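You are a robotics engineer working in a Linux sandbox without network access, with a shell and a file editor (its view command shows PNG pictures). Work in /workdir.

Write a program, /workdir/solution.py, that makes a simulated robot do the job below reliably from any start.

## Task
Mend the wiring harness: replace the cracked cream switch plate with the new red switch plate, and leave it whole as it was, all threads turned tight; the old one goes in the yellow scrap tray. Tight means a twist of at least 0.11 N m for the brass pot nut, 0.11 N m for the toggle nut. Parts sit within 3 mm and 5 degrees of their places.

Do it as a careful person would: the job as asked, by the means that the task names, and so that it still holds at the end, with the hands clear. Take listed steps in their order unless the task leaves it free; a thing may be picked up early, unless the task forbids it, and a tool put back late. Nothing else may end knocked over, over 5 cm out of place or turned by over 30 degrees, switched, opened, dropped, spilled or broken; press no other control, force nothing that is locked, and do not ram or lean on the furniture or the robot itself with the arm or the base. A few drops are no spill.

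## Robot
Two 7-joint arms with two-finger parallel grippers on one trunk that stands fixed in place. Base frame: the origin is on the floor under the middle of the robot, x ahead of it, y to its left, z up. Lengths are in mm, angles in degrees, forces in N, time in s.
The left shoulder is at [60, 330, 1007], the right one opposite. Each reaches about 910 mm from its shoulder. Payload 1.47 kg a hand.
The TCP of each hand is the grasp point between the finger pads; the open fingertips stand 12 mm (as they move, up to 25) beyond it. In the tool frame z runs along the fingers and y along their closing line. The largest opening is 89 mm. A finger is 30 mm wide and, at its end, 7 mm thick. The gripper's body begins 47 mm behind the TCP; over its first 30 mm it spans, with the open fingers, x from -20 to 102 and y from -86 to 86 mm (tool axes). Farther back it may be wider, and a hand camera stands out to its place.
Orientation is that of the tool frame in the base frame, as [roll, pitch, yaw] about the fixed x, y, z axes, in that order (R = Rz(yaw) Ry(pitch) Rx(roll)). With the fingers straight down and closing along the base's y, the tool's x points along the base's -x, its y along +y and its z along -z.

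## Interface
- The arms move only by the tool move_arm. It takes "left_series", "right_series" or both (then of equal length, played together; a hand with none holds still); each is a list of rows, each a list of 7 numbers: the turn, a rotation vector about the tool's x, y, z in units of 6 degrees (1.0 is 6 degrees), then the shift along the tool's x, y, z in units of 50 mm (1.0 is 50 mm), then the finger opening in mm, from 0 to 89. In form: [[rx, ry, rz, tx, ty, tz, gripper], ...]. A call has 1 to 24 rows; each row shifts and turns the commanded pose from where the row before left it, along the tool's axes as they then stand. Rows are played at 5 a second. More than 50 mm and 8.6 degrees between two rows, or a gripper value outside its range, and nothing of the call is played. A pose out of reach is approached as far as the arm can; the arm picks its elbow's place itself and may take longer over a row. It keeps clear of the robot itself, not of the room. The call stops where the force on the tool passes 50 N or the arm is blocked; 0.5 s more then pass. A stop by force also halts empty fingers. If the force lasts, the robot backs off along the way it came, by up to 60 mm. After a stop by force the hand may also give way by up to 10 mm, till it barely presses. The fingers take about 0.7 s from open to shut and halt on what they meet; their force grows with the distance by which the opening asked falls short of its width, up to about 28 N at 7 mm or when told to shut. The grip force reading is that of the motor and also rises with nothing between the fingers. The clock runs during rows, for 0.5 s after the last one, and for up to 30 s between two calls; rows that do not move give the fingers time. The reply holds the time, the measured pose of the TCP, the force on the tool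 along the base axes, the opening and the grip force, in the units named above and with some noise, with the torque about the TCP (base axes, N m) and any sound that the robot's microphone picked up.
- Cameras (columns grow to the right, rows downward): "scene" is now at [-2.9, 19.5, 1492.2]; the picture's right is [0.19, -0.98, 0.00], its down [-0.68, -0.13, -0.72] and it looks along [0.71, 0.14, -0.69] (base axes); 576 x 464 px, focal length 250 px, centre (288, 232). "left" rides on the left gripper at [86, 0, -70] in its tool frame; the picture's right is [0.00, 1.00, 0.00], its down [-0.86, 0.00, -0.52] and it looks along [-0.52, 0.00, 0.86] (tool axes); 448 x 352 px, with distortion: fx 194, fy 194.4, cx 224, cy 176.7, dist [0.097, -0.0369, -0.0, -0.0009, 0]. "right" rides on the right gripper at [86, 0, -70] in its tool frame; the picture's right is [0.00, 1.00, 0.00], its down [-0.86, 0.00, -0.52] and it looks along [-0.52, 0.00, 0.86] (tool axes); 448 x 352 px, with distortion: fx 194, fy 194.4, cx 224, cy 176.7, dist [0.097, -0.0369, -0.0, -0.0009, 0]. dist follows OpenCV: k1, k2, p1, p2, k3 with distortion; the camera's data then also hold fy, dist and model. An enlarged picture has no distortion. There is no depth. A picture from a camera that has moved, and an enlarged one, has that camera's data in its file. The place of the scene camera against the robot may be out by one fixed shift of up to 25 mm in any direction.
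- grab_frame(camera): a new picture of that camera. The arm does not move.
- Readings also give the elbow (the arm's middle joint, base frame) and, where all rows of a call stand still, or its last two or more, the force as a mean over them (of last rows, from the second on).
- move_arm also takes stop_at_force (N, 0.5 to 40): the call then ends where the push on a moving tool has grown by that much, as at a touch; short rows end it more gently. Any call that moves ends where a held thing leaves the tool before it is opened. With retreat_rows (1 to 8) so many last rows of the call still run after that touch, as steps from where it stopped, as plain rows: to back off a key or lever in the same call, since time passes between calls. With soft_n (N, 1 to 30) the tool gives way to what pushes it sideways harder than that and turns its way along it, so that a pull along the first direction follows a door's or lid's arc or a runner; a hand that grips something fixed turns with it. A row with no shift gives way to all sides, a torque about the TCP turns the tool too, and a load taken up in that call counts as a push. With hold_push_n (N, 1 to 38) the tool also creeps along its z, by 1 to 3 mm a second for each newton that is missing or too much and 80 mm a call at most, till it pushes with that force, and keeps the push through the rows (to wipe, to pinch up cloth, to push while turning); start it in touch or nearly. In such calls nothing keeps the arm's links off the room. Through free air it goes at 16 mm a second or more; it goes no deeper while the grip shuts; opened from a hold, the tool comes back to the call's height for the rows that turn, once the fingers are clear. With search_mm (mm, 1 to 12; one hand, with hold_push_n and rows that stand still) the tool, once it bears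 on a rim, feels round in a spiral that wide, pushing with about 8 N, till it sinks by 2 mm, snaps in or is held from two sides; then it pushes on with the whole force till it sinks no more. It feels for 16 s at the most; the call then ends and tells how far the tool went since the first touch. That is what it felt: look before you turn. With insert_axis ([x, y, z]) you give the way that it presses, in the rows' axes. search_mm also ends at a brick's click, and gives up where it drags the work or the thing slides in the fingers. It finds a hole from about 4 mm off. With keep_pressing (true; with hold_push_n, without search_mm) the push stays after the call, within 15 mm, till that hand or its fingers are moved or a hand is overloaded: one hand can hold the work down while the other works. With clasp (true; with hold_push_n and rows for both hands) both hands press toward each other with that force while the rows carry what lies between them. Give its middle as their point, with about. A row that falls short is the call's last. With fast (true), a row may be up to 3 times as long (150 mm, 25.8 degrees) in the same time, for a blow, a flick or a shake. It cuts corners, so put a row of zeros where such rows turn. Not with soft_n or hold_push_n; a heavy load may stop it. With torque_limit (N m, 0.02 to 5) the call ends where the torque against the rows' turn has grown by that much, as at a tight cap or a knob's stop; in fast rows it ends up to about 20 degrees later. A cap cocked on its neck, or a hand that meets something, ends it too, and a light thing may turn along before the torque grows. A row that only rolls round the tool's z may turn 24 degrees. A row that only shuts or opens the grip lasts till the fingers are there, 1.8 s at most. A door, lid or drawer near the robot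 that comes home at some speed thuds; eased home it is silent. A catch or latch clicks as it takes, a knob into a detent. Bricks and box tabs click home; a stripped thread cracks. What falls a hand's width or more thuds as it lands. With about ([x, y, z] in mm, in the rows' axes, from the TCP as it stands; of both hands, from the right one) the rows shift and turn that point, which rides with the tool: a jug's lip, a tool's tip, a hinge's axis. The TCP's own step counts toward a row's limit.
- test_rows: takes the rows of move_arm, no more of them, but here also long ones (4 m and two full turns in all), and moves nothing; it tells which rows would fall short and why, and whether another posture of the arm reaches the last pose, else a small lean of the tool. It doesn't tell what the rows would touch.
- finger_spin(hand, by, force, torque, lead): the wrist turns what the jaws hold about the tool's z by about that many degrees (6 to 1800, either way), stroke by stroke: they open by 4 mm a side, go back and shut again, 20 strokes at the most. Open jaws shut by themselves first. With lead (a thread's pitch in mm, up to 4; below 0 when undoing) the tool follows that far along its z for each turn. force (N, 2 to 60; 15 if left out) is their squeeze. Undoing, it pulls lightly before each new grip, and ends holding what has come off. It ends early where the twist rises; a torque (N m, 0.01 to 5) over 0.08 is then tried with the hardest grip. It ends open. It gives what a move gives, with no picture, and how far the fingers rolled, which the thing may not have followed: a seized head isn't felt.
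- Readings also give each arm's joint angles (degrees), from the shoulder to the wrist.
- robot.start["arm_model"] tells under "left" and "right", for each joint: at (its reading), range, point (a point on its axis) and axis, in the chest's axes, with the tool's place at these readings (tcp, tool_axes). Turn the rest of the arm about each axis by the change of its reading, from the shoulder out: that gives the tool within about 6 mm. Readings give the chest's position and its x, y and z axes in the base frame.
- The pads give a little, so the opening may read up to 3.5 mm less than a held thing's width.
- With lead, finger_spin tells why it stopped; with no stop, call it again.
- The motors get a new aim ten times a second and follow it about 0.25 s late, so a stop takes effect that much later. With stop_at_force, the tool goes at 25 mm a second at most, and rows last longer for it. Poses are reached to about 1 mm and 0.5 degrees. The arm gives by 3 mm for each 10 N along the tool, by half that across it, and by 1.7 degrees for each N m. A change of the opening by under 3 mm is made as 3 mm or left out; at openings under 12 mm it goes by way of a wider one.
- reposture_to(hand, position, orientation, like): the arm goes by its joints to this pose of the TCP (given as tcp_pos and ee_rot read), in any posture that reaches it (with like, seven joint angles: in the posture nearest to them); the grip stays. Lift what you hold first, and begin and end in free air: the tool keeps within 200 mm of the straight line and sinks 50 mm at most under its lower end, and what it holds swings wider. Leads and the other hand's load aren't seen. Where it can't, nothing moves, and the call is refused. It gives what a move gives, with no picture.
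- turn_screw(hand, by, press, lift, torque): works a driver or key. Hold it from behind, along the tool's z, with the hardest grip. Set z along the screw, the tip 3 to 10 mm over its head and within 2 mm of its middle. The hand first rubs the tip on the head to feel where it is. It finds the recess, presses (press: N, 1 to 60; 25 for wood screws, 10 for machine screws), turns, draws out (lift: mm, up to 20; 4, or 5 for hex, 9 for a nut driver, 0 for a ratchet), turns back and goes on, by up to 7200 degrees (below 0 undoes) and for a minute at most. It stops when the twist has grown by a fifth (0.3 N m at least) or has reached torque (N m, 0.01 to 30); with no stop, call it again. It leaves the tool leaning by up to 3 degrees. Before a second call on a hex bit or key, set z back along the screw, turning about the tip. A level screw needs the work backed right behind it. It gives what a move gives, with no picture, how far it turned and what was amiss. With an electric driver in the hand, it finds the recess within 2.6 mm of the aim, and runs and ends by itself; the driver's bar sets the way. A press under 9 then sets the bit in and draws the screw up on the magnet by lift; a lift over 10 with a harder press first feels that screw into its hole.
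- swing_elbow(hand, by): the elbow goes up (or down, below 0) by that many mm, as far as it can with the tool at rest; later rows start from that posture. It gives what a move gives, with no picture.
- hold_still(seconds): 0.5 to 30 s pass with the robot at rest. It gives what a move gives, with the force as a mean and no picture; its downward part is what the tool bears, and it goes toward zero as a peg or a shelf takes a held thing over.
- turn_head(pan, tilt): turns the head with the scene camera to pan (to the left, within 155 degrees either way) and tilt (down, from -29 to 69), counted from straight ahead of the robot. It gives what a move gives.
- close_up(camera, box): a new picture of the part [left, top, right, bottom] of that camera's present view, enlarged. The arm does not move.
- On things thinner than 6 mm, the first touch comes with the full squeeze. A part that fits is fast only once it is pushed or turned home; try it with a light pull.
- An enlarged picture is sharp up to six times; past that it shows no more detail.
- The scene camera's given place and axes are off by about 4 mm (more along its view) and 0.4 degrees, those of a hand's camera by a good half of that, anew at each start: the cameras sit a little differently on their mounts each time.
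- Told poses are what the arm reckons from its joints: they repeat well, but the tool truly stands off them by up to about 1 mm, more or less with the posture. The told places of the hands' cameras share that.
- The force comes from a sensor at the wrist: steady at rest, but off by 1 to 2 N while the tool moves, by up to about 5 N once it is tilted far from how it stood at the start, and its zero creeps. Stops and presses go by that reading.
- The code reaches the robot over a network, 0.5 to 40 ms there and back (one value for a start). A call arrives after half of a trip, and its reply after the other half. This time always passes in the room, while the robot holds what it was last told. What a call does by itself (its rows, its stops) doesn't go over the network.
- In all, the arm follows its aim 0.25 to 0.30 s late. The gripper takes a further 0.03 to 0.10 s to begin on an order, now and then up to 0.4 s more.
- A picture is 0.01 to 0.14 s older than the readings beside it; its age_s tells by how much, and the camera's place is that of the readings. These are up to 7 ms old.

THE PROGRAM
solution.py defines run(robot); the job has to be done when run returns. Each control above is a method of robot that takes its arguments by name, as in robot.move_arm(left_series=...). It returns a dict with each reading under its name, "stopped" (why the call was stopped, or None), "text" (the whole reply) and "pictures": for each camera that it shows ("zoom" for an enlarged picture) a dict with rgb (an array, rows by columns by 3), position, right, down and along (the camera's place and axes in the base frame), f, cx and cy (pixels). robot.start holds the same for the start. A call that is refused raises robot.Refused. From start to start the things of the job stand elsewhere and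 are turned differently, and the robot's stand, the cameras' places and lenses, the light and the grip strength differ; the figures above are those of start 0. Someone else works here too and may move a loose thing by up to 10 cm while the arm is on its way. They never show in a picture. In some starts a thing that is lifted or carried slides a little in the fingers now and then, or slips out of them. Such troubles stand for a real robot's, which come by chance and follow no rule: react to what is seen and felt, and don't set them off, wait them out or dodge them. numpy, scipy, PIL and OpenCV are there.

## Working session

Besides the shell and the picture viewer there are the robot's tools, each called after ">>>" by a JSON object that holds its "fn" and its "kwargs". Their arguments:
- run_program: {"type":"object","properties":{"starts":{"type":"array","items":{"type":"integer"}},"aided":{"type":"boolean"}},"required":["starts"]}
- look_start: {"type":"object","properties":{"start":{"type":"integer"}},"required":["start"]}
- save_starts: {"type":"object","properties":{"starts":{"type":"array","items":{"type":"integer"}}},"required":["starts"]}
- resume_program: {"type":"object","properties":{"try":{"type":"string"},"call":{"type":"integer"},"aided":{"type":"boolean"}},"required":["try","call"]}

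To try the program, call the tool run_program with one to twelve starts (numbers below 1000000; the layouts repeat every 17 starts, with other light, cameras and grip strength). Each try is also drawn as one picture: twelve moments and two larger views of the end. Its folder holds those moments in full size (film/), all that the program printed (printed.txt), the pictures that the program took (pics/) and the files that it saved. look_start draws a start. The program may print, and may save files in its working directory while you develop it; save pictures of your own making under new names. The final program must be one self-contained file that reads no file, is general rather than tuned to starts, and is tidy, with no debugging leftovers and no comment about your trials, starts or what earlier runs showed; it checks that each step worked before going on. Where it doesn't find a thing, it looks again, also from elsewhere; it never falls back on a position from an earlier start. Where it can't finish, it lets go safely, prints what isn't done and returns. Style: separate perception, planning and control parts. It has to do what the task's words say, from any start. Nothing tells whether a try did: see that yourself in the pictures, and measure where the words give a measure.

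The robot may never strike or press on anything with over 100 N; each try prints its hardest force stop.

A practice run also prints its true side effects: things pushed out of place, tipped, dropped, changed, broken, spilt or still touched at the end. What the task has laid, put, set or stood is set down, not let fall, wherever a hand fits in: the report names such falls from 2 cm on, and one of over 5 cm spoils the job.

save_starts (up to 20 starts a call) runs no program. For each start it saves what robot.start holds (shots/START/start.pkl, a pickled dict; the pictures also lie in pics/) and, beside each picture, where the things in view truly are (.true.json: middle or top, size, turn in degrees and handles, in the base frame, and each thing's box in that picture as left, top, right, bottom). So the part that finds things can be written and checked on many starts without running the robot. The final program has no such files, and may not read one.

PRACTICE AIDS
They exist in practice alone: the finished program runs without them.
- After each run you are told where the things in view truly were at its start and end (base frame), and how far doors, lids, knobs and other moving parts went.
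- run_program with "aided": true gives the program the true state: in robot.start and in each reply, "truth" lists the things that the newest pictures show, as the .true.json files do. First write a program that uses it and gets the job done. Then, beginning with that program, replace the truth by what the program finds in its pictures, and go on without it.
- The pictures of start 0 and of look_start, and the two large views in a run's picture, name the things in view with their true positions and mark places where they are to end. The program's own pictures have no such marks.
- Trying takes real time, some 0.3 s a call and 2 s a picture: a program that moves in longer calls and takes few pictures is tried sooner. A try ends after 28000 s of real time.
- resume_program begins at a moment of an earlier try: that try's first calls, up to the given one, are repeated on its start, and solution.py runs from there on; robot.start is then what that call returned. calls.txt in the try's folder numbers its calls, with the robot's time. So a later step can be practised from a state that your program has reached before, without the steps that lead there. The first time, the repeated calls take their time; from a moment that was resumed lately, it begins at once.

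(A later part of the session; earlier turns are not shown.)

>>> {"fn": "run_program", "kwargs": {"starts": [9,6,12,4,17,18,19,20], "aided": true}}

```text
start 9: the program ran to its end; ended at 1343 s after 880 calls; force stops 0; side effects: none; picture: runs/024_start9/film.png
truly, at the start (base frame, mm): new red switch plate middle [726.0, -8.0, 916.0], turned -94.0 degrees; black dress washer middle [640.0, -10.0, 946.0], turned -90.0 degrees; black dress washer middle [640.0, -64.0, 946.0], turned -90.0 degrees; dome knob middle [640.0, -10.0, 964.0], turned -90.0 degrees; dome knob middle [640.0, -64.0, 964.0], turned -90.0 degrees; toggle nut middle [640.0, 46.0, 947.0], turned -90.0 degrees; cracked cream switch plate middle [640.0, -10.0, 943.0], turned -90.0 degrees; scrap top [683.0, 174.0, 904.0], turned -84.0 degrees; harness holder middle [640.0, -10.0, 935.0], turned -90.0 degrees; yellow scrap tray middle [683.0, 174.0, 912.0], turned -84.0 degrees; peg board middle [702.0, -188.0, 910.0], turned -90.0 degrees
truly, at the end (base frame, mm): new red switch plate middle [640.0, -10.0, 943.0], turned -90.0 degrees; black dress washer middle [639.0, -10.0, 946.0], turned -89.0 degrees; black dress washer middle [639.0, -64.0, 946.0], turned -104.0 degrees; brass pot nut middle [639.0, -10.0, 951.0], turned -86.0 degrees; dome knob middle [639.0, -10.0, 964.0], turned -91.0 degrees; dome knob middle [640.0, -64.0, 964.0], turned -92.0 degrees; toggle nut middle [639.0, 46.0, 947.0], turned 150.0 degrees; cracked cream switch plate middle [683.0, 178.0, 905.0], turned 5.0 degrees; scrap top [683.0, 177.0, 904.0], turned -85.0 degrees
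truly, parts that move: buffing wheel turns from 0 (shut) to 360 (open) degrees: 0 at the start, 0 to 0 on the way, 0 at the end
360 fit the new plate: the holder is not seen beside the new plate
366 fit the new plate: the holder is not seen beside the new plate
372 fit the new plate: the holder is not seen beside the new plate
518 brass pot nut: tight with 0.21 N m
540 put back a brass pot nut: the right arm does not reach [ 641.   -4. 1007.]
608 brass pot nut: tight with 0.21 N m
619 put back a toggle nut: the fingers do not get down round the toggle nut
627 put back a toggle nut: the fingers do not get down round the toggle nut
709 toggle nut: tight with 0.21 N m
758 put back a knob: the knob does not snap home
815 put back a knob: the knob does not snap home
839 put back a knob: the knob does not snap home
863 put back a knob: the knob does not snap home
880 Done.
clock 1343.0

start 6: the program ran to its end; ended at 1136 s after 738 calls; force stops 0; side effects: none; picture: runs/024_start6/film.png
truly, at the start (base frame, mm): new red switch plate middle [744.0, -71.0, 916.0], turned -83.0 degrees; black dress washer middle [640.0, -60.0, 946.0], turned -90.0 degrees; black dress washer middle [640.0, -114.0, 946.0], turned -90.0 degrees; dome knob middle [640.0, -60.0, 964.0], turned -90.0 degrees; dome knob middle [640.0, -114.0, 964.0], turned -90.0 degrees; toggle nut middle [640.0, -4.0, 947.0], turned -90.0 degrees; cracked cream switch plate middle [640.0, -60.0, 943.0], turned -90.0 degrees; scrap top [702.0, 116.0, 904.0], turned -90.0 degrees
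truly, at the end (base frame, mm): new red switch plate middle [637.0, -61.0, 943.0], turned -90.0 degrees; black dress washer middle [637.0, -61.0, 946.0], turned -89.0 degrees; brass pot nut middle [636.0, -61.0, 951.0], turned -87.0 degrees; dome knob middle [636.0, -61.0, 964.0], turned -90.0 degrees; dome knob middle [636.0, -115.0, 964.0], turned -90.0 degrees; toggle nut middle [637.0, -5.0, 947.0], turned -85.0 degrees; cracked cream switch plate middle [702.0, 116.0, 905.0], turned 0.0 degrees; scrap top [702.0, 116.0, 904.0], turned -90.0 degrees
truly, parts that move: buffing wheel turns from 0 (shut) to 360 (open) degrees: 0 at the start, 0 to 0 on the way, 0 at the end
505 brass pot nut: tight with 0.20 N m
584 brass pot nut: tight with 0.20 N m
667 toggle nut: tight with 0.22 N m
738 Done.
clock 1136.2

start 12: the program ran to its end; ended at 1098 s after 722 calls; force stops 0; side effects: none; picture: runs/024_start12/film.png
truly, at the start (base frame, mm): new red switch plate middle [652.0, -17.0, 916.0], turned -77.0 degrees; black dress washer middle [540.0, -10.0, 946.0], turned -90.0 degrees; black dress washer middle [540.0, -64.0, 946.0], turned -90.0 degrees; dome knob middle [540.0, -10.0, 964.0], turned -90.0 degrees; dome knob middle [540.0, -64.0, 964.0], turned -90.0 degrees; toggle nut middle [540.0, 46.0, 947.0], turned -90.0 degrees; cracked cream switch plate middle [540.0, -10.0, 943.0], turned -90.0 degrees; scrap top [624.0, 157.0, 904.0], turned -91.0 degrees; harness holder middle [540.0, -10.0, 935.0], turned -90.0 degrees; peg board middle [602.0, -188.0, 910.0], turned -90.0 degrees; yellow scrap tray middle [624.0, 157.0, 912.0], turned -91.0 degrees; plate rest middle [677.0, -12.0, 907.0], turned -77.0 degrees
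truly, at the end (base frame, mm): new red switch plate middle [541.0, -12.0, 943.0], turned -90.0 degrees; black dress washer middle [541.0, -12.0, 946.0], turned -90.0 degrees; black dress washer middle [541.0, -66.0, 946.0], turned -91.0 degrees; brass pot nut middle [540.0, -12.0, 951.0], turned -87.0 degrees; dome knob middle [540.0, -12.0, 964.0], turned -90.0 degrees; dome knob middle [541.0, -66.0, 964.0], turned -90.0 degrees; toggle nut middle [540.0, 44.0, 947.0], turned -86.0 degrees; cracked cream switch plate middle [623.0, 158.0, 905.0], turned -1.0 degrees; scrap top [624.0, 157.0, 904.0], turned -91.0 degrees
truly, parts that move: buffing wheel turns from 0 (shut) to 360 (open) degrees: 0 at the start, 0 to 0 on the way, 0 at the end
489 brass pot nut: tight with 0.20 N m
572 brass pot nut: tight with 0.22 N m
651 toggle nut: tight with 0.21 N m
722 Done.
clock 1098.2

start 4: the program ran to its end; ended at 1106 s after 717 calls; force stops 0; side effects: none; picture: runs/024_start4/film.png
truly, at the start (base frame, mm): new red switch plate middle [590.0, -75.0, 916.0], turned -78.0 degrees; black dress washer middle [490.0, -60.0, 946.0], turned -90.0 degrees; black dress washer middle [490.0, -114.0, 946.0], turned -90.0 degrees; dome knob middle [490.0, -60.0, 964.0], turned -90.0 degrees; dome knob middle [490.0, -114.0, 964.0], turned -90.0 degrees; toggle nut middle [490.0, -4.0, 947.0], turned -90.0 degrees; cracked cream switch plate middle [490.0, -60.0, 943.0], turned -90.0 degrees; scrap top [536.0, 127.0, 904.0], turned -77.0 degrees; yellow scrap tray middle [536.0, 127.0, 912.0], turned -77.0 degrees; harness holder middle [490.0, -60.0, 935.0], turned -90.0 degrees; peg board middle [552.0, -238.0, 910.0], turned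 -90.0 degrees; plate rest middle [616.0, -69.0, 907.0], turned -78.0 degrees
truly, at the end (base frame, mm): new red switch plate middle [490.0, -61.0, 943.0], turned -90.0 degrees; black dress washer middle [490.0, -61.0, 946.0], turned -90.0 degrees; black dress washer middle [490.0, -115.0, 946.0], turned -90.0 degrees; brass pot nut middle [490.0, -61.0, 951.0], turned -88.0 degrees; dome knob middle [490.0, -61.0, 964.0], turned -90.0 degrees; dome knob middle [490.0, -115.0, 964.0], turned -91.0 degrees; toggle nut middle [490.0, -5.0, 947.0], turned -87.0 degrees; cracked cream switch plate middle [535.0, 129.0, 905.0], turned 13.0 degrees; scrap top [536.0, 127.0, 904.0], turned -77.0 degrees; peg board middle [552.0, -238.0, 910.0], turned -90.0 degrees; yellow scrap tray middle [536.0, 127.0, 912.0], turned -77.0 degrees
truly, parts that move: buffing wheel turns from 0 (shut) to 360 (open) degrees: 0 at the start, 0 to 0 on the way, 0 at the end; cleaner start key slides from 0 (shut) to 2 (open) mm: -0 at the start, -0 to -0 on the way, -0 at the end; cleaner lid turns from 0 (shut) to 105 (open) degrees: -0 at the start, -0 to -0 on the way, -0 at the end
471 brass pot nut: tight with 0.21 N m
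564 brass pot nut: tight with 0.18 N m
646 toggle nut: tight with 0.20 N m
717 Done.
clock 1106.2

start 17: the program ran to its end; ended at 1180 s after 783 calls; force stops 0; side effects: none; picture: runs/024_start17/film.png
truly, at the start (base frame, mm): new red switch plate middle [706.0, 0.0, 916.0], turned -79.0 degrees; black dress washer middle [590.0, -10.0, 946.0], turned -90.0 degrees; black dress washer middle [590.0, -64.0, 946.0], turned -90.0 degrees; dome knob middle [590.0, -10.0, 964.0], turned -90.0 degrees; dome knob middle [590.0, -64.0, 964.0], turned -90.0 degrees; toggle nut middle [590.0, 46.0, 947.0], turned -90.0 degrees; cracked cream switch plate middle [590.0, -10.0, 943.0], turned -90.0 degrees; scrap top [636.0, 183.0, 904.0], turned -88.0 degrees; harness holder middle [590.0, -10.0, 935.0], turned -90.0 degrees; peg board middle [652.0, -188.0, 910.0], turned -90.0 degrees; yellow scrap tray middle [636.0, 183.0, 912.0], turned -88.0 degrees
truly, at the end (base frame, mm): new red switch plate middle [589.0, -12.0, 943.0], turned -90.0 degrees; black dress washer middle [590.0, -12.0, 946.0], turned -115.0 degrees; brass pot nut middle [589.0, -11.0, 951.0], turned -88.0 degrees; dome knob middle [589.0, -11.0, 964.0], turned -75.0 degrees; dome knob middle [589.0, -65.0, 964.0], turned -90.0 degrees; toggle nut middle [589.0, 45.0, 947.0], turned -107.0 degrees; cracked cream switch plate middle [636.0, 185.0, 905.0], turned 3.0 degrees; scrap top [636.0, 183.0, 904.0], turned -88.0 degrees
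truly, parts that move: buffing wheel turns from 0 (shut) to 360 (open) degrees: 0 at the start, 0 to 0 on the way, 0 at the end; cleaner lid turns from 0 (shut) to 105 (open) degrees: -0 at the start, -0 to -0 on the way, -0 at the end
349 fit the new plate: the new plate does not go onto its post
359 fit the new plate: the new plate does not go onto its post
516 brass pot nut: tight with 0.19 N m
612 brass pot nut: tight with 0.20 N m
623 put back a toggle nut: the fingers closed to 0.0 mm where 20 mm were expected
711 toggle nut: tight with 0.19 N m
783 Done.
clock 1179.7

start 18: the program ran to its end; ended at 127 s after 79 calls; force stops 0; side effects: none; picture: runs/024_start18/film.png
truly, at the start (base frame, mm): new red switch plate middle [553.0, -14.0, 916.0], turned -85.0 degrees; black dress washer middle [440.0, -10.0, 946.0], turned -90.0 degrees; black dress washer middle [440.0, -64.0, 946.0], turned -90.0 degrees; dome knob middle [440.0, -10.0, 964.0], turned -90.0 degrees; brass pot nut middle [440.0, -64.0, 951.0], turned -90.0 degrees; dome knob middle [440.0, -64.0, 964.0], turned -90.0 degrees; toggle nut middle [440.0, 46.0, 947.0], turned -90.0 degrees; cracked cream switch plate middle [440.0, -10.0, 943.0], turned -90.0 degrees; scrap top [529.0, 167.0, 904.0], turned -83.0 degrees; harness holder middle [440.0, -10.0, 935.0], turned -90.0 degrees; yellow scrap tray middle [529.0, 167.0, 912.0], turned -83.0 degrees; plate rest middle [579.0, -12.0, 907.0], turned -85.0 degrees; peg board middle [502.0, -188.0, 910.0], turned -90.0 degrees; dull control plate middle [690.0, 80.0, 901.0], turned -95.0 degrees
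truly, at the end (base frame, mm): new red switch plate middle [553.0, -14.0, 916.0], turned -85.0 degrees; black dress washer middle [440.0, -10.0, 946.0], turned -90.0 degrees; black dress washer middle [440.0, -64.0, 946.0], turned -90.0 degrees; brass pot nut middle [440.0, -10.0, 951.0], turned -90.0 degrees; dome knob middle [681.0, -198.0, 909.0], turned -89.0 degrees; brass pot nut middle [440.0, -64.0, 951.0], turned -90.0 degrees; dome knob middle [449.0, -320.0, 909.0], turned -90.0 degrees; toggle nut middle [440.0, 46.0, 947.0], turned -90.0 degrees; cracked cream switch plate middle [440.0, -10.0, 943.0], turned -90.0 degrees; scrap top [529.0, 167.0, 904.0], turned -83.0 degrees; peg board middle [502.0, -188.0, 910.0], turned -90.0 degrees; yellow scrap tray middle [529.0, 167.0, 912.0], turned -83.0 degrees
truly, parts that move: cleaner start key slides from 0 (shut) to 2 (open) mm: -0 at the start, -0 to -0 on the way, -0 at the end; cleaner lid turns from 0 (shut) to 105 (open) degrees: -0 at the start, -0 to -0 on the way, -0 at the end
48 take off a knob: the bench is not bare there
53 take off a knob: the bench is not bare there
58 take off a knob: the bench is not bare there
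63 take off a knob: the bench is not bare there
68 take off a knob: the bench is not bare there
79 Not done: take off a knob; take off a brass pot nut; take off a brass pot nut; take off a toggle nut; take off a washer; take off a washer; lay the old plate in the tray; fit the new plate; put back a washer; put back a washer; put back a brass pot nut; put back a brass pot nut; put back a toggle nut; put back a knob; put back a knob
clock 126.7

start 19: the program ran to its end; ended at 663 s after 388 calls; force stops 0; side effects: none; picture: runs/024_start19/film.png
truly, at the start (base frame, mm): new red switch plate middle [648.0, -107.0, 916.0], turned -97.0 degrees; black dress washer middle [540.0, -110.0, 946.0], turned -90.0 degrees; black dress washer middle [540.0, -164.0, 946.0], turned -90.0 degrees; dome knob middle [540.0, -110.0, 964.0], turned -90.0 degrees; dome knob middle [540.0, -164.0, 964.0], turned -90.0 degrees; toggle nut middle [540.0, -54.0, 947.0], turned -90.0 degrees; cracked cream switch plate middle [540.0, -110.0, 943.0], turned -90.0 degrees; scrap top [600.0, 82.0, 904.0], turned -87.0 degrees; harness holder middle [540.0, -110.0, 935.0], turned -90.0 degrees; yellow scrap tray middle [600.0, 82.0, 912.0], turned -87.0 degrees; peg board middle [602.0, -288.0, 910.0], turned -90.0 degrees
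truly, at the end (base frame, mm): new red switch plate middle [538.0, -111.0, 943.0], turned -90.0 degrees; black dress washer middle [692.0, -449.0, 902.0], turned -90.0 degrees; black dress washer middle [503.0, -386.0, 902.0], turned -90.0 degrees; brass pot nut middle [542.0, -474.0, 902.0], turned -67.0 degrees; dome knob middle [594.0, -425.0, 909.0], turned -90.0 degrees; brass pot nut middle [644.0, -425.0, 902.0], turned -26.0 degrees; dome knob middle [542.0, -424.0, 909.0], turned -90.0 degrees; toggle nut middle [594.0, -476.0, 903.0], turned -69.0 degrees; cracked cream switch plate middle [601.0, 82.0, 905.0], turned 4.0 degrees; scrap top [600.0, 82.0, 904.0], turned -87.0 degrees; peg board middle [602.0, -288.0, 910.0], turned -90.0 degrees; harness holder middle [538.0, -111.0, 935.0], turned -90.0 degrees
truly, parts that move: cleaner lid turns from 0 (shut) to 105 (open) degrees: -0 at the start, -0 to -0 on the way, -0 at the end; buffing wheel turns from 0 (shut) to 360 (open) degrees: 0 at the start, 0 to 0 on the way, 0 at the end
340 fit the new plate: the new plate does not go onto its post
350 fit the new plate: the new plate does not go onto its post
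360 fit the new plate: the new plate does not go onto its post
370 fit the new plate: the new plate does not go onto its post
380 fit the new plate: the new plate does not go onto its post
388 Not done: fit the new plate; put back a washer; put back a washer; put back a brass pot nut; put back a brass pot nut; put back a toggle nut; put back a knob; put back a knob
clock 662.7

start 20: the program ran to its end; ended at 1103 s after 727 calls; force stops 0; side effects: none; picture: runs/024_start20/film.png
truly, at the start (base frame, mm): new red switch plate middle [708.0, 18.0, 916.0], turned -94.0 degrees; black dress washer middle [590.0, -10.0, 946.0], turned -90.0 degrees; black dress washer middle [590.0, -64.0, 946.0], turned -90.0 degrees; dome knob middle [590.0, -10.0, 964.0], turned -90.0 degrees; dome knob middle [590.0, -64.0, 964.0], turned -90.0 degrees; toggle nut middle [590.0, 46.0, 947.0], turned -90.0 degrees; cracked cream switch plate middle [590.0, -10.0, 943.0], turned -90.0 degrees; scrap top [664.0, 187.0, 904.0], turned -84.0 degrees; harness holder middle [590.0, -10.0, 935.0], turned -90.0 degrees; yellow scrap tray middle [664.0, 187.0, 912.0], turned -84.0 degrees; peg board middle [652.0, -188.0, 910.0], turned -90.0 degrees
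truly, at the end (base frame, mm): new red switch plate middle [590.0, -11.0, 943.0], turned -90.0 degrees; black dress washer middle [590.0, -11.0, 946.0], turned -91.0 degrees; brass pot nut middle [590.0, -11.0, 951.0], turned -137.0 degrees; dome knob middle [590.0, -11.0, 964.0], turned -90.0 degrees; dome knob middle [590.0, -65.0, 964.0], turned -90.0 degrees; toggle nut middle [590.0, 45.0, 947.0], turned -87.0 degrees; cracked cream switch plate middle [662.0, 188.0, 905.0], turned 5.0 degrees; scrap top [664.0, 187.0, 904.0], turned -84.0 degrees
truly, parts that move: buffing wheel turns from 0 (shut) to 360 (open) degrees: 0 at the start, 0 to 0 on the way, 0 at the end; cleaner lid turns from 0 (shut) to 105 (open) degrees: -0 at the start, -0 to -0 on the way, -0 at the end
485 brass pot nut: tight with 0.19 N m
572 brass pot nut: tight with 0.20 N m
656 toggle nut: tight with 0.19 N m
727 Done.
clock 1103.5
```

```bash
cd /workdir && wc -l src/*.py && cat src/00_head.py src/10_geom.py src/30_ctrl.py
```

```text
   23 src/00_head.py
  115 src/10_geom.py
  224 src/20_perc.py
   90 src/22_things.py
  139 src/24_cams.py
  260 src/30_ctrl.py
  185 src/40_plan.py
  510 src/42_job.py
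 1546 total
"""Replaces the cracked switch plate of a wiring harness with the new one.

Lengths are in mm, angles in degrees, forces in N, torques in N m; places are in the robot's base frame.
The file has four parts: geometry, perception, control and planning.
"""
import itertools
import math
from dataclasses import dataclass, field

import cv2
import numpy as np
from scipy import ndimage
from scipy.spatial import ConvexHull
from scipy.spatial.transform import Rotation


class Fault(Exception):
    """A step did not work."""


class Slipped(Fault):
    """The held part is no longer in the fingers."""


# ======================================================================================================
# Geometry
# ======================================================================================================

UP = np.array([0.0, 0.0, 1.0])
SHOULDERS = {"left": np.array([60.0, 330.0, 1007.0]), "right": np.array([60.0, -330.0, 1007.0])}
ARM_LENGTH = 649.0                  # shoulder to wrist centre, stretched
WRIST_BACK, WRIST_SIDE = 247.0, 76.0  # wrist centre behind and beside the TCP
WIDE_OPEN = 89.0


def turn(vector):
    """The rotation matrix of a rotation vector in degrees."""
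    return Rotation.from_rotvec(np.radians(vector)).as_matrix()


def turn_vector(matrix):
    return np.degrees(Rotation.from_matrix(matrix).as_rotvec())


def yawed(degrees):
    return turn([0.0, 0.0, degrees])


def wrap(degrees, period=360.0):
    return (degrees + period / 2) % period - period / 2


def unit(vector):
    return vector / np.linalg.norm(vector, axis=-1, keepdims=True)


def at(xy, z):
    return np.array([xy[0], xy[1], z], float)


def bearing(vector):
    return math.degrees(math.atan2(vector[1], vector[0]))


def downward(heading, lean=0.0):
    """Tool axes with the fingers down and the camera looking along a heading, leant about the closing line."""
    return yawed(heading) @ turn([0.0, lean, 0.0]) @ np.diag([-1.0, 1.0, -1.0])


def heading_of(axes):
    return bearing(axes[:, 1]) - 90.0


def tip_length(opening):
    """How far the fingertips stand beyond the TCP: the fingers swing on 55 mm links."""
    return math.sqrt(55.0 ** 2 - (opening / 2 - 9.0) ** 2) - 30.0


def reach_margin(side, position, axes):
    """How much farther the arm could stretch at this pose of the TCP."""
    wrist = position - WRIST_BACK * axes[:, 2] - SHOULDERS[side]
    along = wrist @ axes[:, 2]
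    across = np.linalg.norm(wrist - along * axes[:, 2])
    return ARM_LENGTH - math.hypot(across - WRIST_SIDE, along)


def wrist_roll(side, position, heading):
    """About how far the wrist is rolled clockwise from the middle of its range."""
    return wrap(bearing(position - SHOULDERS[side]) - heading - 180.0)


def within_reach(side, position, axes, margin=15.0):
    """The position, drawn toward the shoulder as far as needed."""
    position = np.array(position, float)
    inward = unit(at(SHOULDERS[side] - position, 0.0))
    while reach_margin(side, position, axes) < margin:
        position += 2.0 * inward
    return position


@dataclass
class Pose:
    pos: np.ndarray
    axes: np.ndarray = field(default_factory=lambda: np.eye(3))

    def place(self, points):
        """From the thing's own frame to the outer one."""
        return self.pos + np.asarray(points, float) @ self.axes.T

    def local(self, points):
        return (np.asarray(points, float) - self.pos) @ self.axes

    def carrying(self, inner):
        return Pose(self.place(inner.pos), self.axes @ inner.axes)

    def seen_from(self, frame):
        return Pose(frame.local(self.pos), frame.axes.T @ self.axes)

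    def inverse(self):
        return Pose(np.zeros(3)).seen_from(self)

    def raised(self, height):
        return Pose(self.pos + height * UP, self.axes)

    def turned(self, degrees):
        return Pose(self.pos, self.axes @ yawed(degrees))

    def nudged(self, change):
        """Shifted and turned along and about its own axes."""
        return Pose(self.place(change[:3]), self.axes @ turn(change[3:]))

    @property
    def yaw(self):
        return bearing(self.axes[:, 0])

    @property
    def tilt(self):
        return math.degrees(math.acos(np.clip(self.axes[2, 2], -1.0, 1.0)))


# ======================================================================================================
# Control
# ======================================================================================================

class Hand:
    """One arm with its gripper and camera. It keeps track of the commanded pose and checks each move."""

    ROW_SHIFT, ROW_TURN, ROW_ROLL, MAX_ROWS = 40.0, 8.0, 23.0, 24

    def __init__(self, robot, side):
        self.robot, self.side = robot, side
        self.read(robot.start)
        self.adopt_pose()
        self.camera = HandCamera(robot, side, self.pose)
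        self.aim_opening = min(self.opening, WIDE_OPEN)

    def read(self, reply):
        value = lambda name: reply[f"{self.side}_{name}"]
        self.pos = np.array(value("tcp_pos"), float)
        self.axes = Rotation.from_euler("xyz", value("ee_rot"), degrees=True).as_matrix()
        self.force = np.array(reply.get(f"{self.side}_mean force", value("force")), float)
        self.twist = -float(np.dot(value("wrist_torque"), self.axes[:, 2]))
        self.opening, self.joints = value("opening"), list(value("joint angles"))
        self.stopped = reply["stopped"]
        self.sounds = " ".join(line for line in reply["text"].splitlines() if line.startswith("heard"))

    def call(self, control, **arguments):
        try:
            self.read(getattr(self.robot, control)(**arguments))
        except self.robot.Refused as refusal:
            raise Fault(f"{control} was refused for the {self.side} arm: {refusal}")
        if self.stopped and "left the tool" in self.stopped:
            self.adopt_pose()
            raise Slipped("it slipped out of the fingers")

    def adopt_pose(self):
        self.aim, self.aim_axes = self.pos.copy(), self.axes.copy()

    @property
    def pose(self):
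        return Pose(self.pos, self.axes)

    @property
    def tip(self):
        """The point between the fingertips."""
        return self.pos + self.axes[:, 2] * tip_length(self.opening)

    @property
    def wrist(self):
        """How far the wrist is rolled clockwise from the middle of its range."""
        return self.joints[6] * (1 if self.side == "right" else -1)

    def misses(self, pos, axes, shift, angle):
        return np.linalg.norm(self.pos - pos) > shift or np.linalg.norm(turn_vector(axes.T @ self.axes)) > angle

    def still_rows(self, count):
        return [[0.0] * 6 + [self.aim_opening]] * count

    def rows_to(self, pos, axes, step, roll, roll_step):
        """Rows along a straight line. With no roll given, the tool rolls the way round that the wrist allows."""
        z0, z1 = self.aim_axes[:, 2], axes[:, 2]
        normal = np.cross(z0, z1)
        swung = math.degrees(math.atan2(np.linalg.norm(normal), z0 @ z1))
        swing = normal / max(np.linalg.norm(normal), 1e-9) * swung
        if roll is None:
            shoulder = SHOULDERS[self.side]
            roll = -self.wrist - wrap(bearing(pos - shoulder) - bearing(self.aim - shoulder))
        roll += wrap(turn_vector((turn(swing) @ self.aim_axes).T @ axes)[2] - roll)
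        turning = abs(roll) / roll_step if swung < 1e-6 else (abs(roll) + swung) / self.ROW_TURN
        count = max(1, math.ceil(np.linalg.norm(pos - self.aim) / step), math.ceil(turning))
        rows, before = [], self.aim_axes
        for k in range(1, count + 1):
            after = turn(swing * k / count) @ self.aim_axes @ yawed(roll * k / count)
            shift = before.T @ (pos - self.aim) / count
            rows.append([*turn_vector(before.T @ after).round(7) / 6, *shift / 50, self.aim_opening])
            before = after
        return rows

    def play(self, rows, **options):
        rows = [[float(v) for v in row] for row in rows]
        for first in range(0, len(rows), self.MAX_ROWS):
            self.call("move_arm", **{f"{self.side}_series": rows[first:first + self.MAX_ROWS]}, **options)
            if self.stopped:
                break

    def move(self, pos=None, axes=None, step=ROW_SHIFT, roll=None, roll_step=ROW_TURN, rest=0, **stops):
        """Goes toward a pose. Tells whether a stop that was asked for came, and fails on any other."""
        pos = self.aim if pos is None else np.array(pos, float)
        axes = self.aim_axes if axes is None else axes
        self.play(self.rows_to(pos, axes, step, roll, roll_step) + self.still_rows(rest), **stops)
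        way = pos - self.aim
        if not self.stopped:
            self.aim, self.aim_axes = pos.copy(), axes.copy()
        elif "row's line" in self.stopped and np.linalg.norm(way) > 0.1:
            self.aim = self.aim + unit(way) * ((self.pos - self.aim) @ unit(way))
        else:
            self.adopt_pose()
        if self.stopped and not stops:
            raise Fault(f"the {self.side} arm was stopped: {self.stopped}")
        return bool(self.stopped)

    def set_pose(self, pos, axes):
        """Commands a pose that the tool is already close to, which clears what the rows' sum has drifted."""
        self.call("reposture_to", hand=self.side, position=[float(v) for v in pos], like=self.joints,
                  orientation=[float(v) for v in Rotation.from_matrix(axes).as_euler("xyz", degrees=True)])
        self.aim, self.aim_axes = pos.copy(), axes.copy()

    def travel(self, pos=None, axes=None, opening=None, step=ROW_SHIFT, exact=False):
        """Goes to a pose in free air and makes sure that it has arrived."""
        pos = self.aim if pos is None else np.array(pos, float)
        axes = self.aim_axes if axes is None else axes
        if opening is not None:
            self.aim_opening = float(np.clip(opening, 0.0, WIDE_OPEN))
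        for _ in range(3):
            self.move(pos, axes, step, rest=1)
            if not self.misses(pos, axes, 5.0, 3.0):
                break
            self.adopt_pose()
        else:
            raise Fault(f"the {self.side} arm does not reach {pos.round()}")
        if exact or self.misses(pos, axes, 1.5, 0.7):
            self.set_pose(pos, axes)

    def rise(self, height, step=ROW_SHIFT, **stops):
        return self.move(at(self.aim, height), step=step, **stops)

    def descend(self, lowest, slow=7.0, force=2.0):
        """Goes straight down, the last stretch slowly, and tells whether it came to bear on something."""
        if self.aim[2] > lowest + slow + 2 and self.rise(lowest + slow, step=3.0, stop_at_force=force + 1):
            return True
        return self.rise(lowest, step=1.0, stop_at_force=force)

    def lift(self, height, force):
        """Goes straight up, slowly at first, and fails if something holds it back."""
        for z, step in ((min(self.aim[2] + 12, height), 2.0), (height, 5.0)):
            if self.rise(z, step, stop_at_force=force):
                raise Fault("it is caught")

    def resists_pull(self):
        """Tries with a light pull whether the held thing is fast."""
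        height = self.aim[2]
        fast = self.rise(height + 3.0, step=0.75, stop_at_force=3.0)
        self.rise(height)
        return fast

    def feel_into_place(self, width, push=4.0):
        """Feels round in a spiral till the held part sinks, then takes the push off it."""
        down = [float(v) for v in self.aim_axes.T @ -UP]
        self.play(self.still_rows(3), hold_push_n=push, search_mm=width, insert_axis=down)
        self.set_pose(self.pos + 0.5 * UP, self.aim_axes)

    def set_fingers(self, opening):
        """Opens or shuts the fingers. The arm yields upward where they bear on something, so the aim follows."""
        self.aim_opening = float(np.clip(opening, 0.0, WIDE_OPEN))
        self.play(self.still_rows(1))
        if self.stopped:
            self.adopt_pose()
        elif self.pos[2] - self.aim[2] > 0.9:
            self.aim[2] = self.pos[2]
        return self.opening

    def grip(self, width):
        """Shuts the fingers and makes sure that they hold something of this width."""
        if not width - 3.5 < self.set_fingers(0.0) < width + 1.5:
            raise Fault(f"the fingers closed to {self.opening:.1f} mm where {width:.0f} mm were expected")

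    def roll_by(self, degrees, pos=None, roll_step=ROW_ROLL, **stops):
        """Rolls the tool clockwise about its axis. Returns how far it got."""
        before = self.aim_axes
        stopped = self.move(pos, before @ yawed(degrees), roll=degrees, roll_step=roll_step, **stops)
        if not stopped:
            return degrees
        middle = degrees / 2
        return middle + wrap(turn_vector(before.T @ self.axes)[2] - middle)

    def mean_twist(self, readings=4):
        """The twist with which the held thing resists a clockwise roll."""
        twists = [self.twist]
        for _ in range(readings - 1):
            self.play(self.still_rows(1))
            twists.append(self.twist)
        return float(np.mean(twists))


class NutDriver:
    """Turns a nut with the fingertips, stroke by stroke. Way 1 is clockwise, way -1 undoes."""

    STROKE = 225.0              # whole flats of the nut, so that each new grip lies on flats again
    THREAD = 6.05 * 360.0       # from loose to tight
    SEATED_TWIST, ENOUGH_TWIST, AIM_TWIST = 0.15, 0.15, 0.19

    def __init__(self, hand, kind, seat, way):
        """Brings the fingertips down round the nut till they touch its seat."""
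        self.hand, self.kind, self.way = hand, kind, way
        self.axes = downward(bearing(seat - SHOULDERS[hand.side]) - 180.0 + way * self.STROKE / 2)
        hand.travel(at(seat, hand.aim[2]), self.axes, opening=kind.width + 8)
        hand.travel(opening=kind.width + 4.5, exact=True)
        level = seat[2] + tip_length(hand.opening)
        if not hand.descend(level - 2.5) or hand.pos[2] > level + 2.0:
            raise Fault(f"the fingers do not get down round the {kind.name}")
        self.middle = at(seat, hand.pos[2] + 1.15)
        hand.move(self.middle + 0.25 * way * UP, rest=1)

    def stroke(self, **stops):
        self.hand.grip(self.kind.width)
        return self.hand.roll_by(self.way * self.STROKE, self.middle - 0.25 * self.way * UP, **stops)

    def wind_back(self):
        """Lets go and rolls back by whole flats."""
        hand, start = self.hand, self.middle + 0.25 * self.way * UP
        axes = self.axes @ yawed(wrap(turn_vector(self.axes.T @ hand.aim_axes)[2], 45.0))
        hand.set_fingers(self.kind.width + 8)
        hand.move(start, axes, roll_step=hand.ROW_ROLL)
        if hand.misses(start, axes, 1.0, 0.7):
            hand.travel(exact=True)

    def undo(self):
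        """Ends with the loose nut in the fingers."""
        for count in range(1, 22):
            self.stroke()
            if count * self.STROKE > self.THREAD and not self.hand.resists_pull():
                return
            self.wind_back()
        raise Fault(f"the {self.kind.name} does not come off")

    def start(self):
        for _ in range(3):
            self.stroke()
            started = self.hand.resists_pull()
            self.wind_back()
            if started:
                return
        raise Fault(f"the {self.kind.name} does not take the thread")

    def run_down(self):
        """Turns a started nut till it is tight, and returns the twist that it took."""
        turned = self.STROKE
        for _ in range(14):
            rolled = self.stroke(torque_limit=self.SEATED_TWIST)
            turned += rolled
            self.wind_back()
            if rolled < self.STROKE or turned > self.THREAD:
                twist = self.tighten()
                if twist >= self.ENOUGH_TWIST:
                    return twist
        raise Fault(f"the {self.kind.name} does not get tight")

    def tighten(self):
        """Rolls on through a flat in small steps. Returns the greatest twist that two steps in a row averaged."""
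        hand, twists, greatest = self.hand, [0.0], 0.0
        zero = hand.mean_twist()
        hand.grip(self.kind.width)
        while len(twists) <= 16 and greatest < self.AIM_TWIST:
            hand.roll_by(4.0, self.middle)
            twists.append(hand.twist - zero)
            greatest = max(greatest, float(np.mean(twists[-2:])))
        self.wind_back()
        return greatest
```

```bash
cd /workdir && cat src/40_plan.py
```

```text
# ======================================================================================================
# Planning: where things are, and which arm takes them how
# ======================================================================================================

HOVER = 63.0        # of the TCP over the fitted plate: the fingertips then pass over the knobs
HEADING = {"right": -90.0, "left": 90.0}


@dataclass(eq=False)
class Part:
    """A small part of the harness."""
    kind: Kind
    post: Post
    fitted: bool = True
    pose: Pose = None       # where it was last seen while it is off its post
    blocked: list = field(default_factory=list)     # fingertip poses in which the hand met something there

    @property
    def name(self):
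        return self.kind.name

    @property
    def shape(self):
        return self.kind.shape

    @property
    def width(self):
        return self.kind.width


@dataclass(eq=False)
class Plate:
    name: str
    fitted: bool
    pose: Pose = None
    blocked: list = field(default_factory=list)
    shape = PLATE + HOLES
    width = PLATE_WIDTH


class Layout:
    """What is known of the things on the bench."""

    def __init__(self):
        pots = (END_POT, MIDDLE_POT)
        self.knobs = [Part(KNOB, post) for post in pots]
        self.nuts = [Part(POT_NUT, post) for post in pots] + [Part(TOGGLE_NUT, TOGGLE)]
        self.washers = [Part(WASHER, post) for post in pots]
        self.parts = self.knobs + self.nuts + self.washers
        self.old_plate, self.new_plate = Plate("old plate", True), Plate("new plate", False)
        self.holder = self.tray = None
        self.spots = self.room = None       # points of the bench, and how far it is bare round each

    @property
    def bench(self):
        return self.holder.pos[2] - PLATE_HEIGHT

    @property
    def hover(self):
        return self.holder.pos[2] + HOVER

    @property
    def holder_outline(self):
        return BASE + PLATE if self.old_plate.fitted or self.new_plate.fitted else BASE

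    def kinds_on(self, post):
        return [part.kind for part in self.parts if part.post is post and part.fitted]

    def posts_shape(self):
        return sum((post.shape(self.kinds_on(post)) for post in POSTS), Shape())

    def mark_of(self, post):
        """What shows where a post's axis is, however far its nut is turned down."""
        kinds = self.kinds_on(post)
        if KNOB not in kinds and any(kind.pitch for kind in kinds):
            return ((WASHER.body if WASHER in kinds else Shape()) + post.stem).placed(post.frame)
        return post.shape(kinds)

    def seat(self, part):
        return self.holder.place([part.post.x, 0.0, part.kind.seat])

    def thread_start(self, nut):
        return self.holder.place([nut.post.x, 0.0, nut.post.thread_top])

    def along_holder(self, side):
        """The tool's axes for work on the holder: the camera looks along it, toward the arm's own side."""
        return downward(HEADING[side] + wrap(self.holder.yaw - HEADING[side], 180.0))

    def margin(self, side, position):
        return reach_margin(side, at(position, self.hover), downward(0.0))

    def side_for(self, *positions):
        """The arm that reaches the first position and, if it can be, the next; the right one by choice."""
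        return max(("right", "left"), key=lambda side: [min(self.margin(side, p), 5.0) for p in positions])

    def distances(self, position):
        return np.linalg.norm((self.spots - position)[:, :2], axis=1)

    def rule_out(self, position, radius):
        self.room = np.minimum(self.room, np.maximum(self.distances(position) - radius, 0.0))

    def loose_parts(self, but):
        return [part for part in self.parts if part is not but and not part.fitted]

    def may_lie_at(self, part, position):
        """Tells whether what looks like a part at a position is neither inside the bench nor another part."""
        for other in self.parts:
            place = self.seat(other) if other.fitted else other.pose.pos
            apart = np.linalg.norm((position - place)[:2])
            if other is not part and apart < 11.0 and position[2] < place[2] + other.kind.height - 2.0:
                return False
        return position[2] > self.bench - 6.0

    def free_spot(self, side, thing):
        """A roomy spot of bare bench within reach, near the holder and clear of the loose parts."""
        merit = 20 * np.minimum(self.room, 35) + 4 * np.minimum(self.room, 80)
        merit -= self.distances(self.holder.pos) + 0.3 * self.distances(SHOULDERS[side])
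        later_side = self.side_for(self.seat(thing)) if thing in self.parts else side
        radius = np.linalg.norm(thing.shape.corners[:, :2], axis=1).max()
        usable = (self.room > radius + 2.0) & ((self.spots - self.tray.pos) @ (self.tray.pos - self.holder.pos) < 0)
        for other in self.loose_parts(but=thing):
            usable &= self.distances(other.pose.pos) > radius + 40.0
        for spot in self.spots[usable][np.argsort(-merit[usable])]:
            if min(self.margin(side, spot), self.margin(later_side, spot)) > 15.0:
                return at(spot, self.bench)
        raise Fault(f"there is no room for the {thing.name}")

    def obstacles(self, part, position):
        """Points on what stands round a position and rises above it."""
        rims = [self.holder.place(outline) for outline in HOLDER_OUTLINES] + [self.tray.place(TRAY_RIM)]
        rims += [other.pose.place(other.shape.corners[::4]) for other in self.loose_parts(but=part)]
        covered = self.spots[(self.room == 0) & (self.distances(position) < 45.0)]
        covered = covered[np.linalg.norm((covered - position)[:, :2], axis=1) > part.width / 2]
        points = np.vstack(rims + [covered * [1, 1, 0] + (self.bench + 5.0) * UP])
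        away = np.linalg.norm((points - position)[:, :2], axis=1)
        return points[(points[:, 2] > position[2] + 2.0) & (away < 90.0)]

    def way_round(self, side, part, position, offsets=(0.0, -8.0, 8.0)):
        """The fingertips' pose round a part at a position that leaves the fingers the most room."""
        opening, points = part.width + 10.0, self.obstacles(part, position)
        headings = HEADING[side] + wrap(self.holder.yaw - HEADING[side], 30.0) + np.arange(-180.0, 180.0, 30.0)
        ways = [Pose(position, downward(heading)).nudged([offset, 0, 0, 0, 0, 0])
                for heading in headings for offset in offsets
                if abs(wrist_roll(side, position, heading)) < 150.0]
        local = np.array([way.local(points) for way in ways]) + tip_length(opening) * UP
        merits = gripper_shape(opening).gaps(local).min(axis=1, initial=6.0)
        for k, way in enumerate(ways):
            merits[k] -= abs(wrap(heading_of(way.axes) - HEADING[side])) / 90 + np.linalg.norm(way.pos - position) / 4
            merits[k] -= 4 * sum(likeness(way, other) for other in part.blocked)
        return ways[merits.argmax()]


def likeness(way, other):
    """How much two poses of the fingertips cover the same ground, from zero to one."""
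    turned = wrap(heading_of(way.axes) - heading_of(other.axes), 180.0)
    return math.exp(-(turned / 45.0) ** 2 - (np.linalg.norm((way.pos - other.pos)[:2]) / 14.0) ** 2)


def plate_grip(end, lean, depth=6.0):
    """A plate's pose in the tool frame when the pads take the middles of its long edges."""
    axes, tip = downward(end, lean), -(depth + PLATE_THICKNESS / 2) * UP
    if lean:
        slope = math.tan(math.radians(lean))
        ahead = (min(depth / slope, 30.0 * math.cos(math.radians(lean))) - depth * slope) / 2
        tip = tip + ahead * yawed(end)[:, 0] + 15.0 * axes[:, 0]
    return Pose(tip - tip_length(PLATE_WIDTH) * axes[:, 2], axes).inverse()


def ease_of(side, tool, hover):
    """How easily an arm takes a tool pose and the one above it: below zero it cannot."""
    margin = min(reach_margin(side, at(tool.pos, z), tool.axes) for z in (tool.pos[2], hover + 12.0))
    return min(margin - 6.0, 150.0 - abs(wrist_roll(side, tool.pos, heading_of(tool.axes))))


def choose_plate_grip(source, targets, hover, side_in_use):
    """The arm and the grip that reach a plate and one of its targets, with as little lean as will do."""
    options = []
    for side, end, lean in itertools.product(SHOULDERS, (0.0, 180.0), (0.0, 15.0, 30.0, 45.0)):
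        grip = plate_grip(end, lean)
        ease = lambda pose: ease_of(side, pose.carrying(grip.inverse()), hover)
        worst = min(ease(source), max(map(ease, targets)))
        options.append((10 * min(worst, 8.0) - lean + 20.0 * (side == side_in_use), side, grip))
    return max(options, key=lambda option: option[0])[1:]
```

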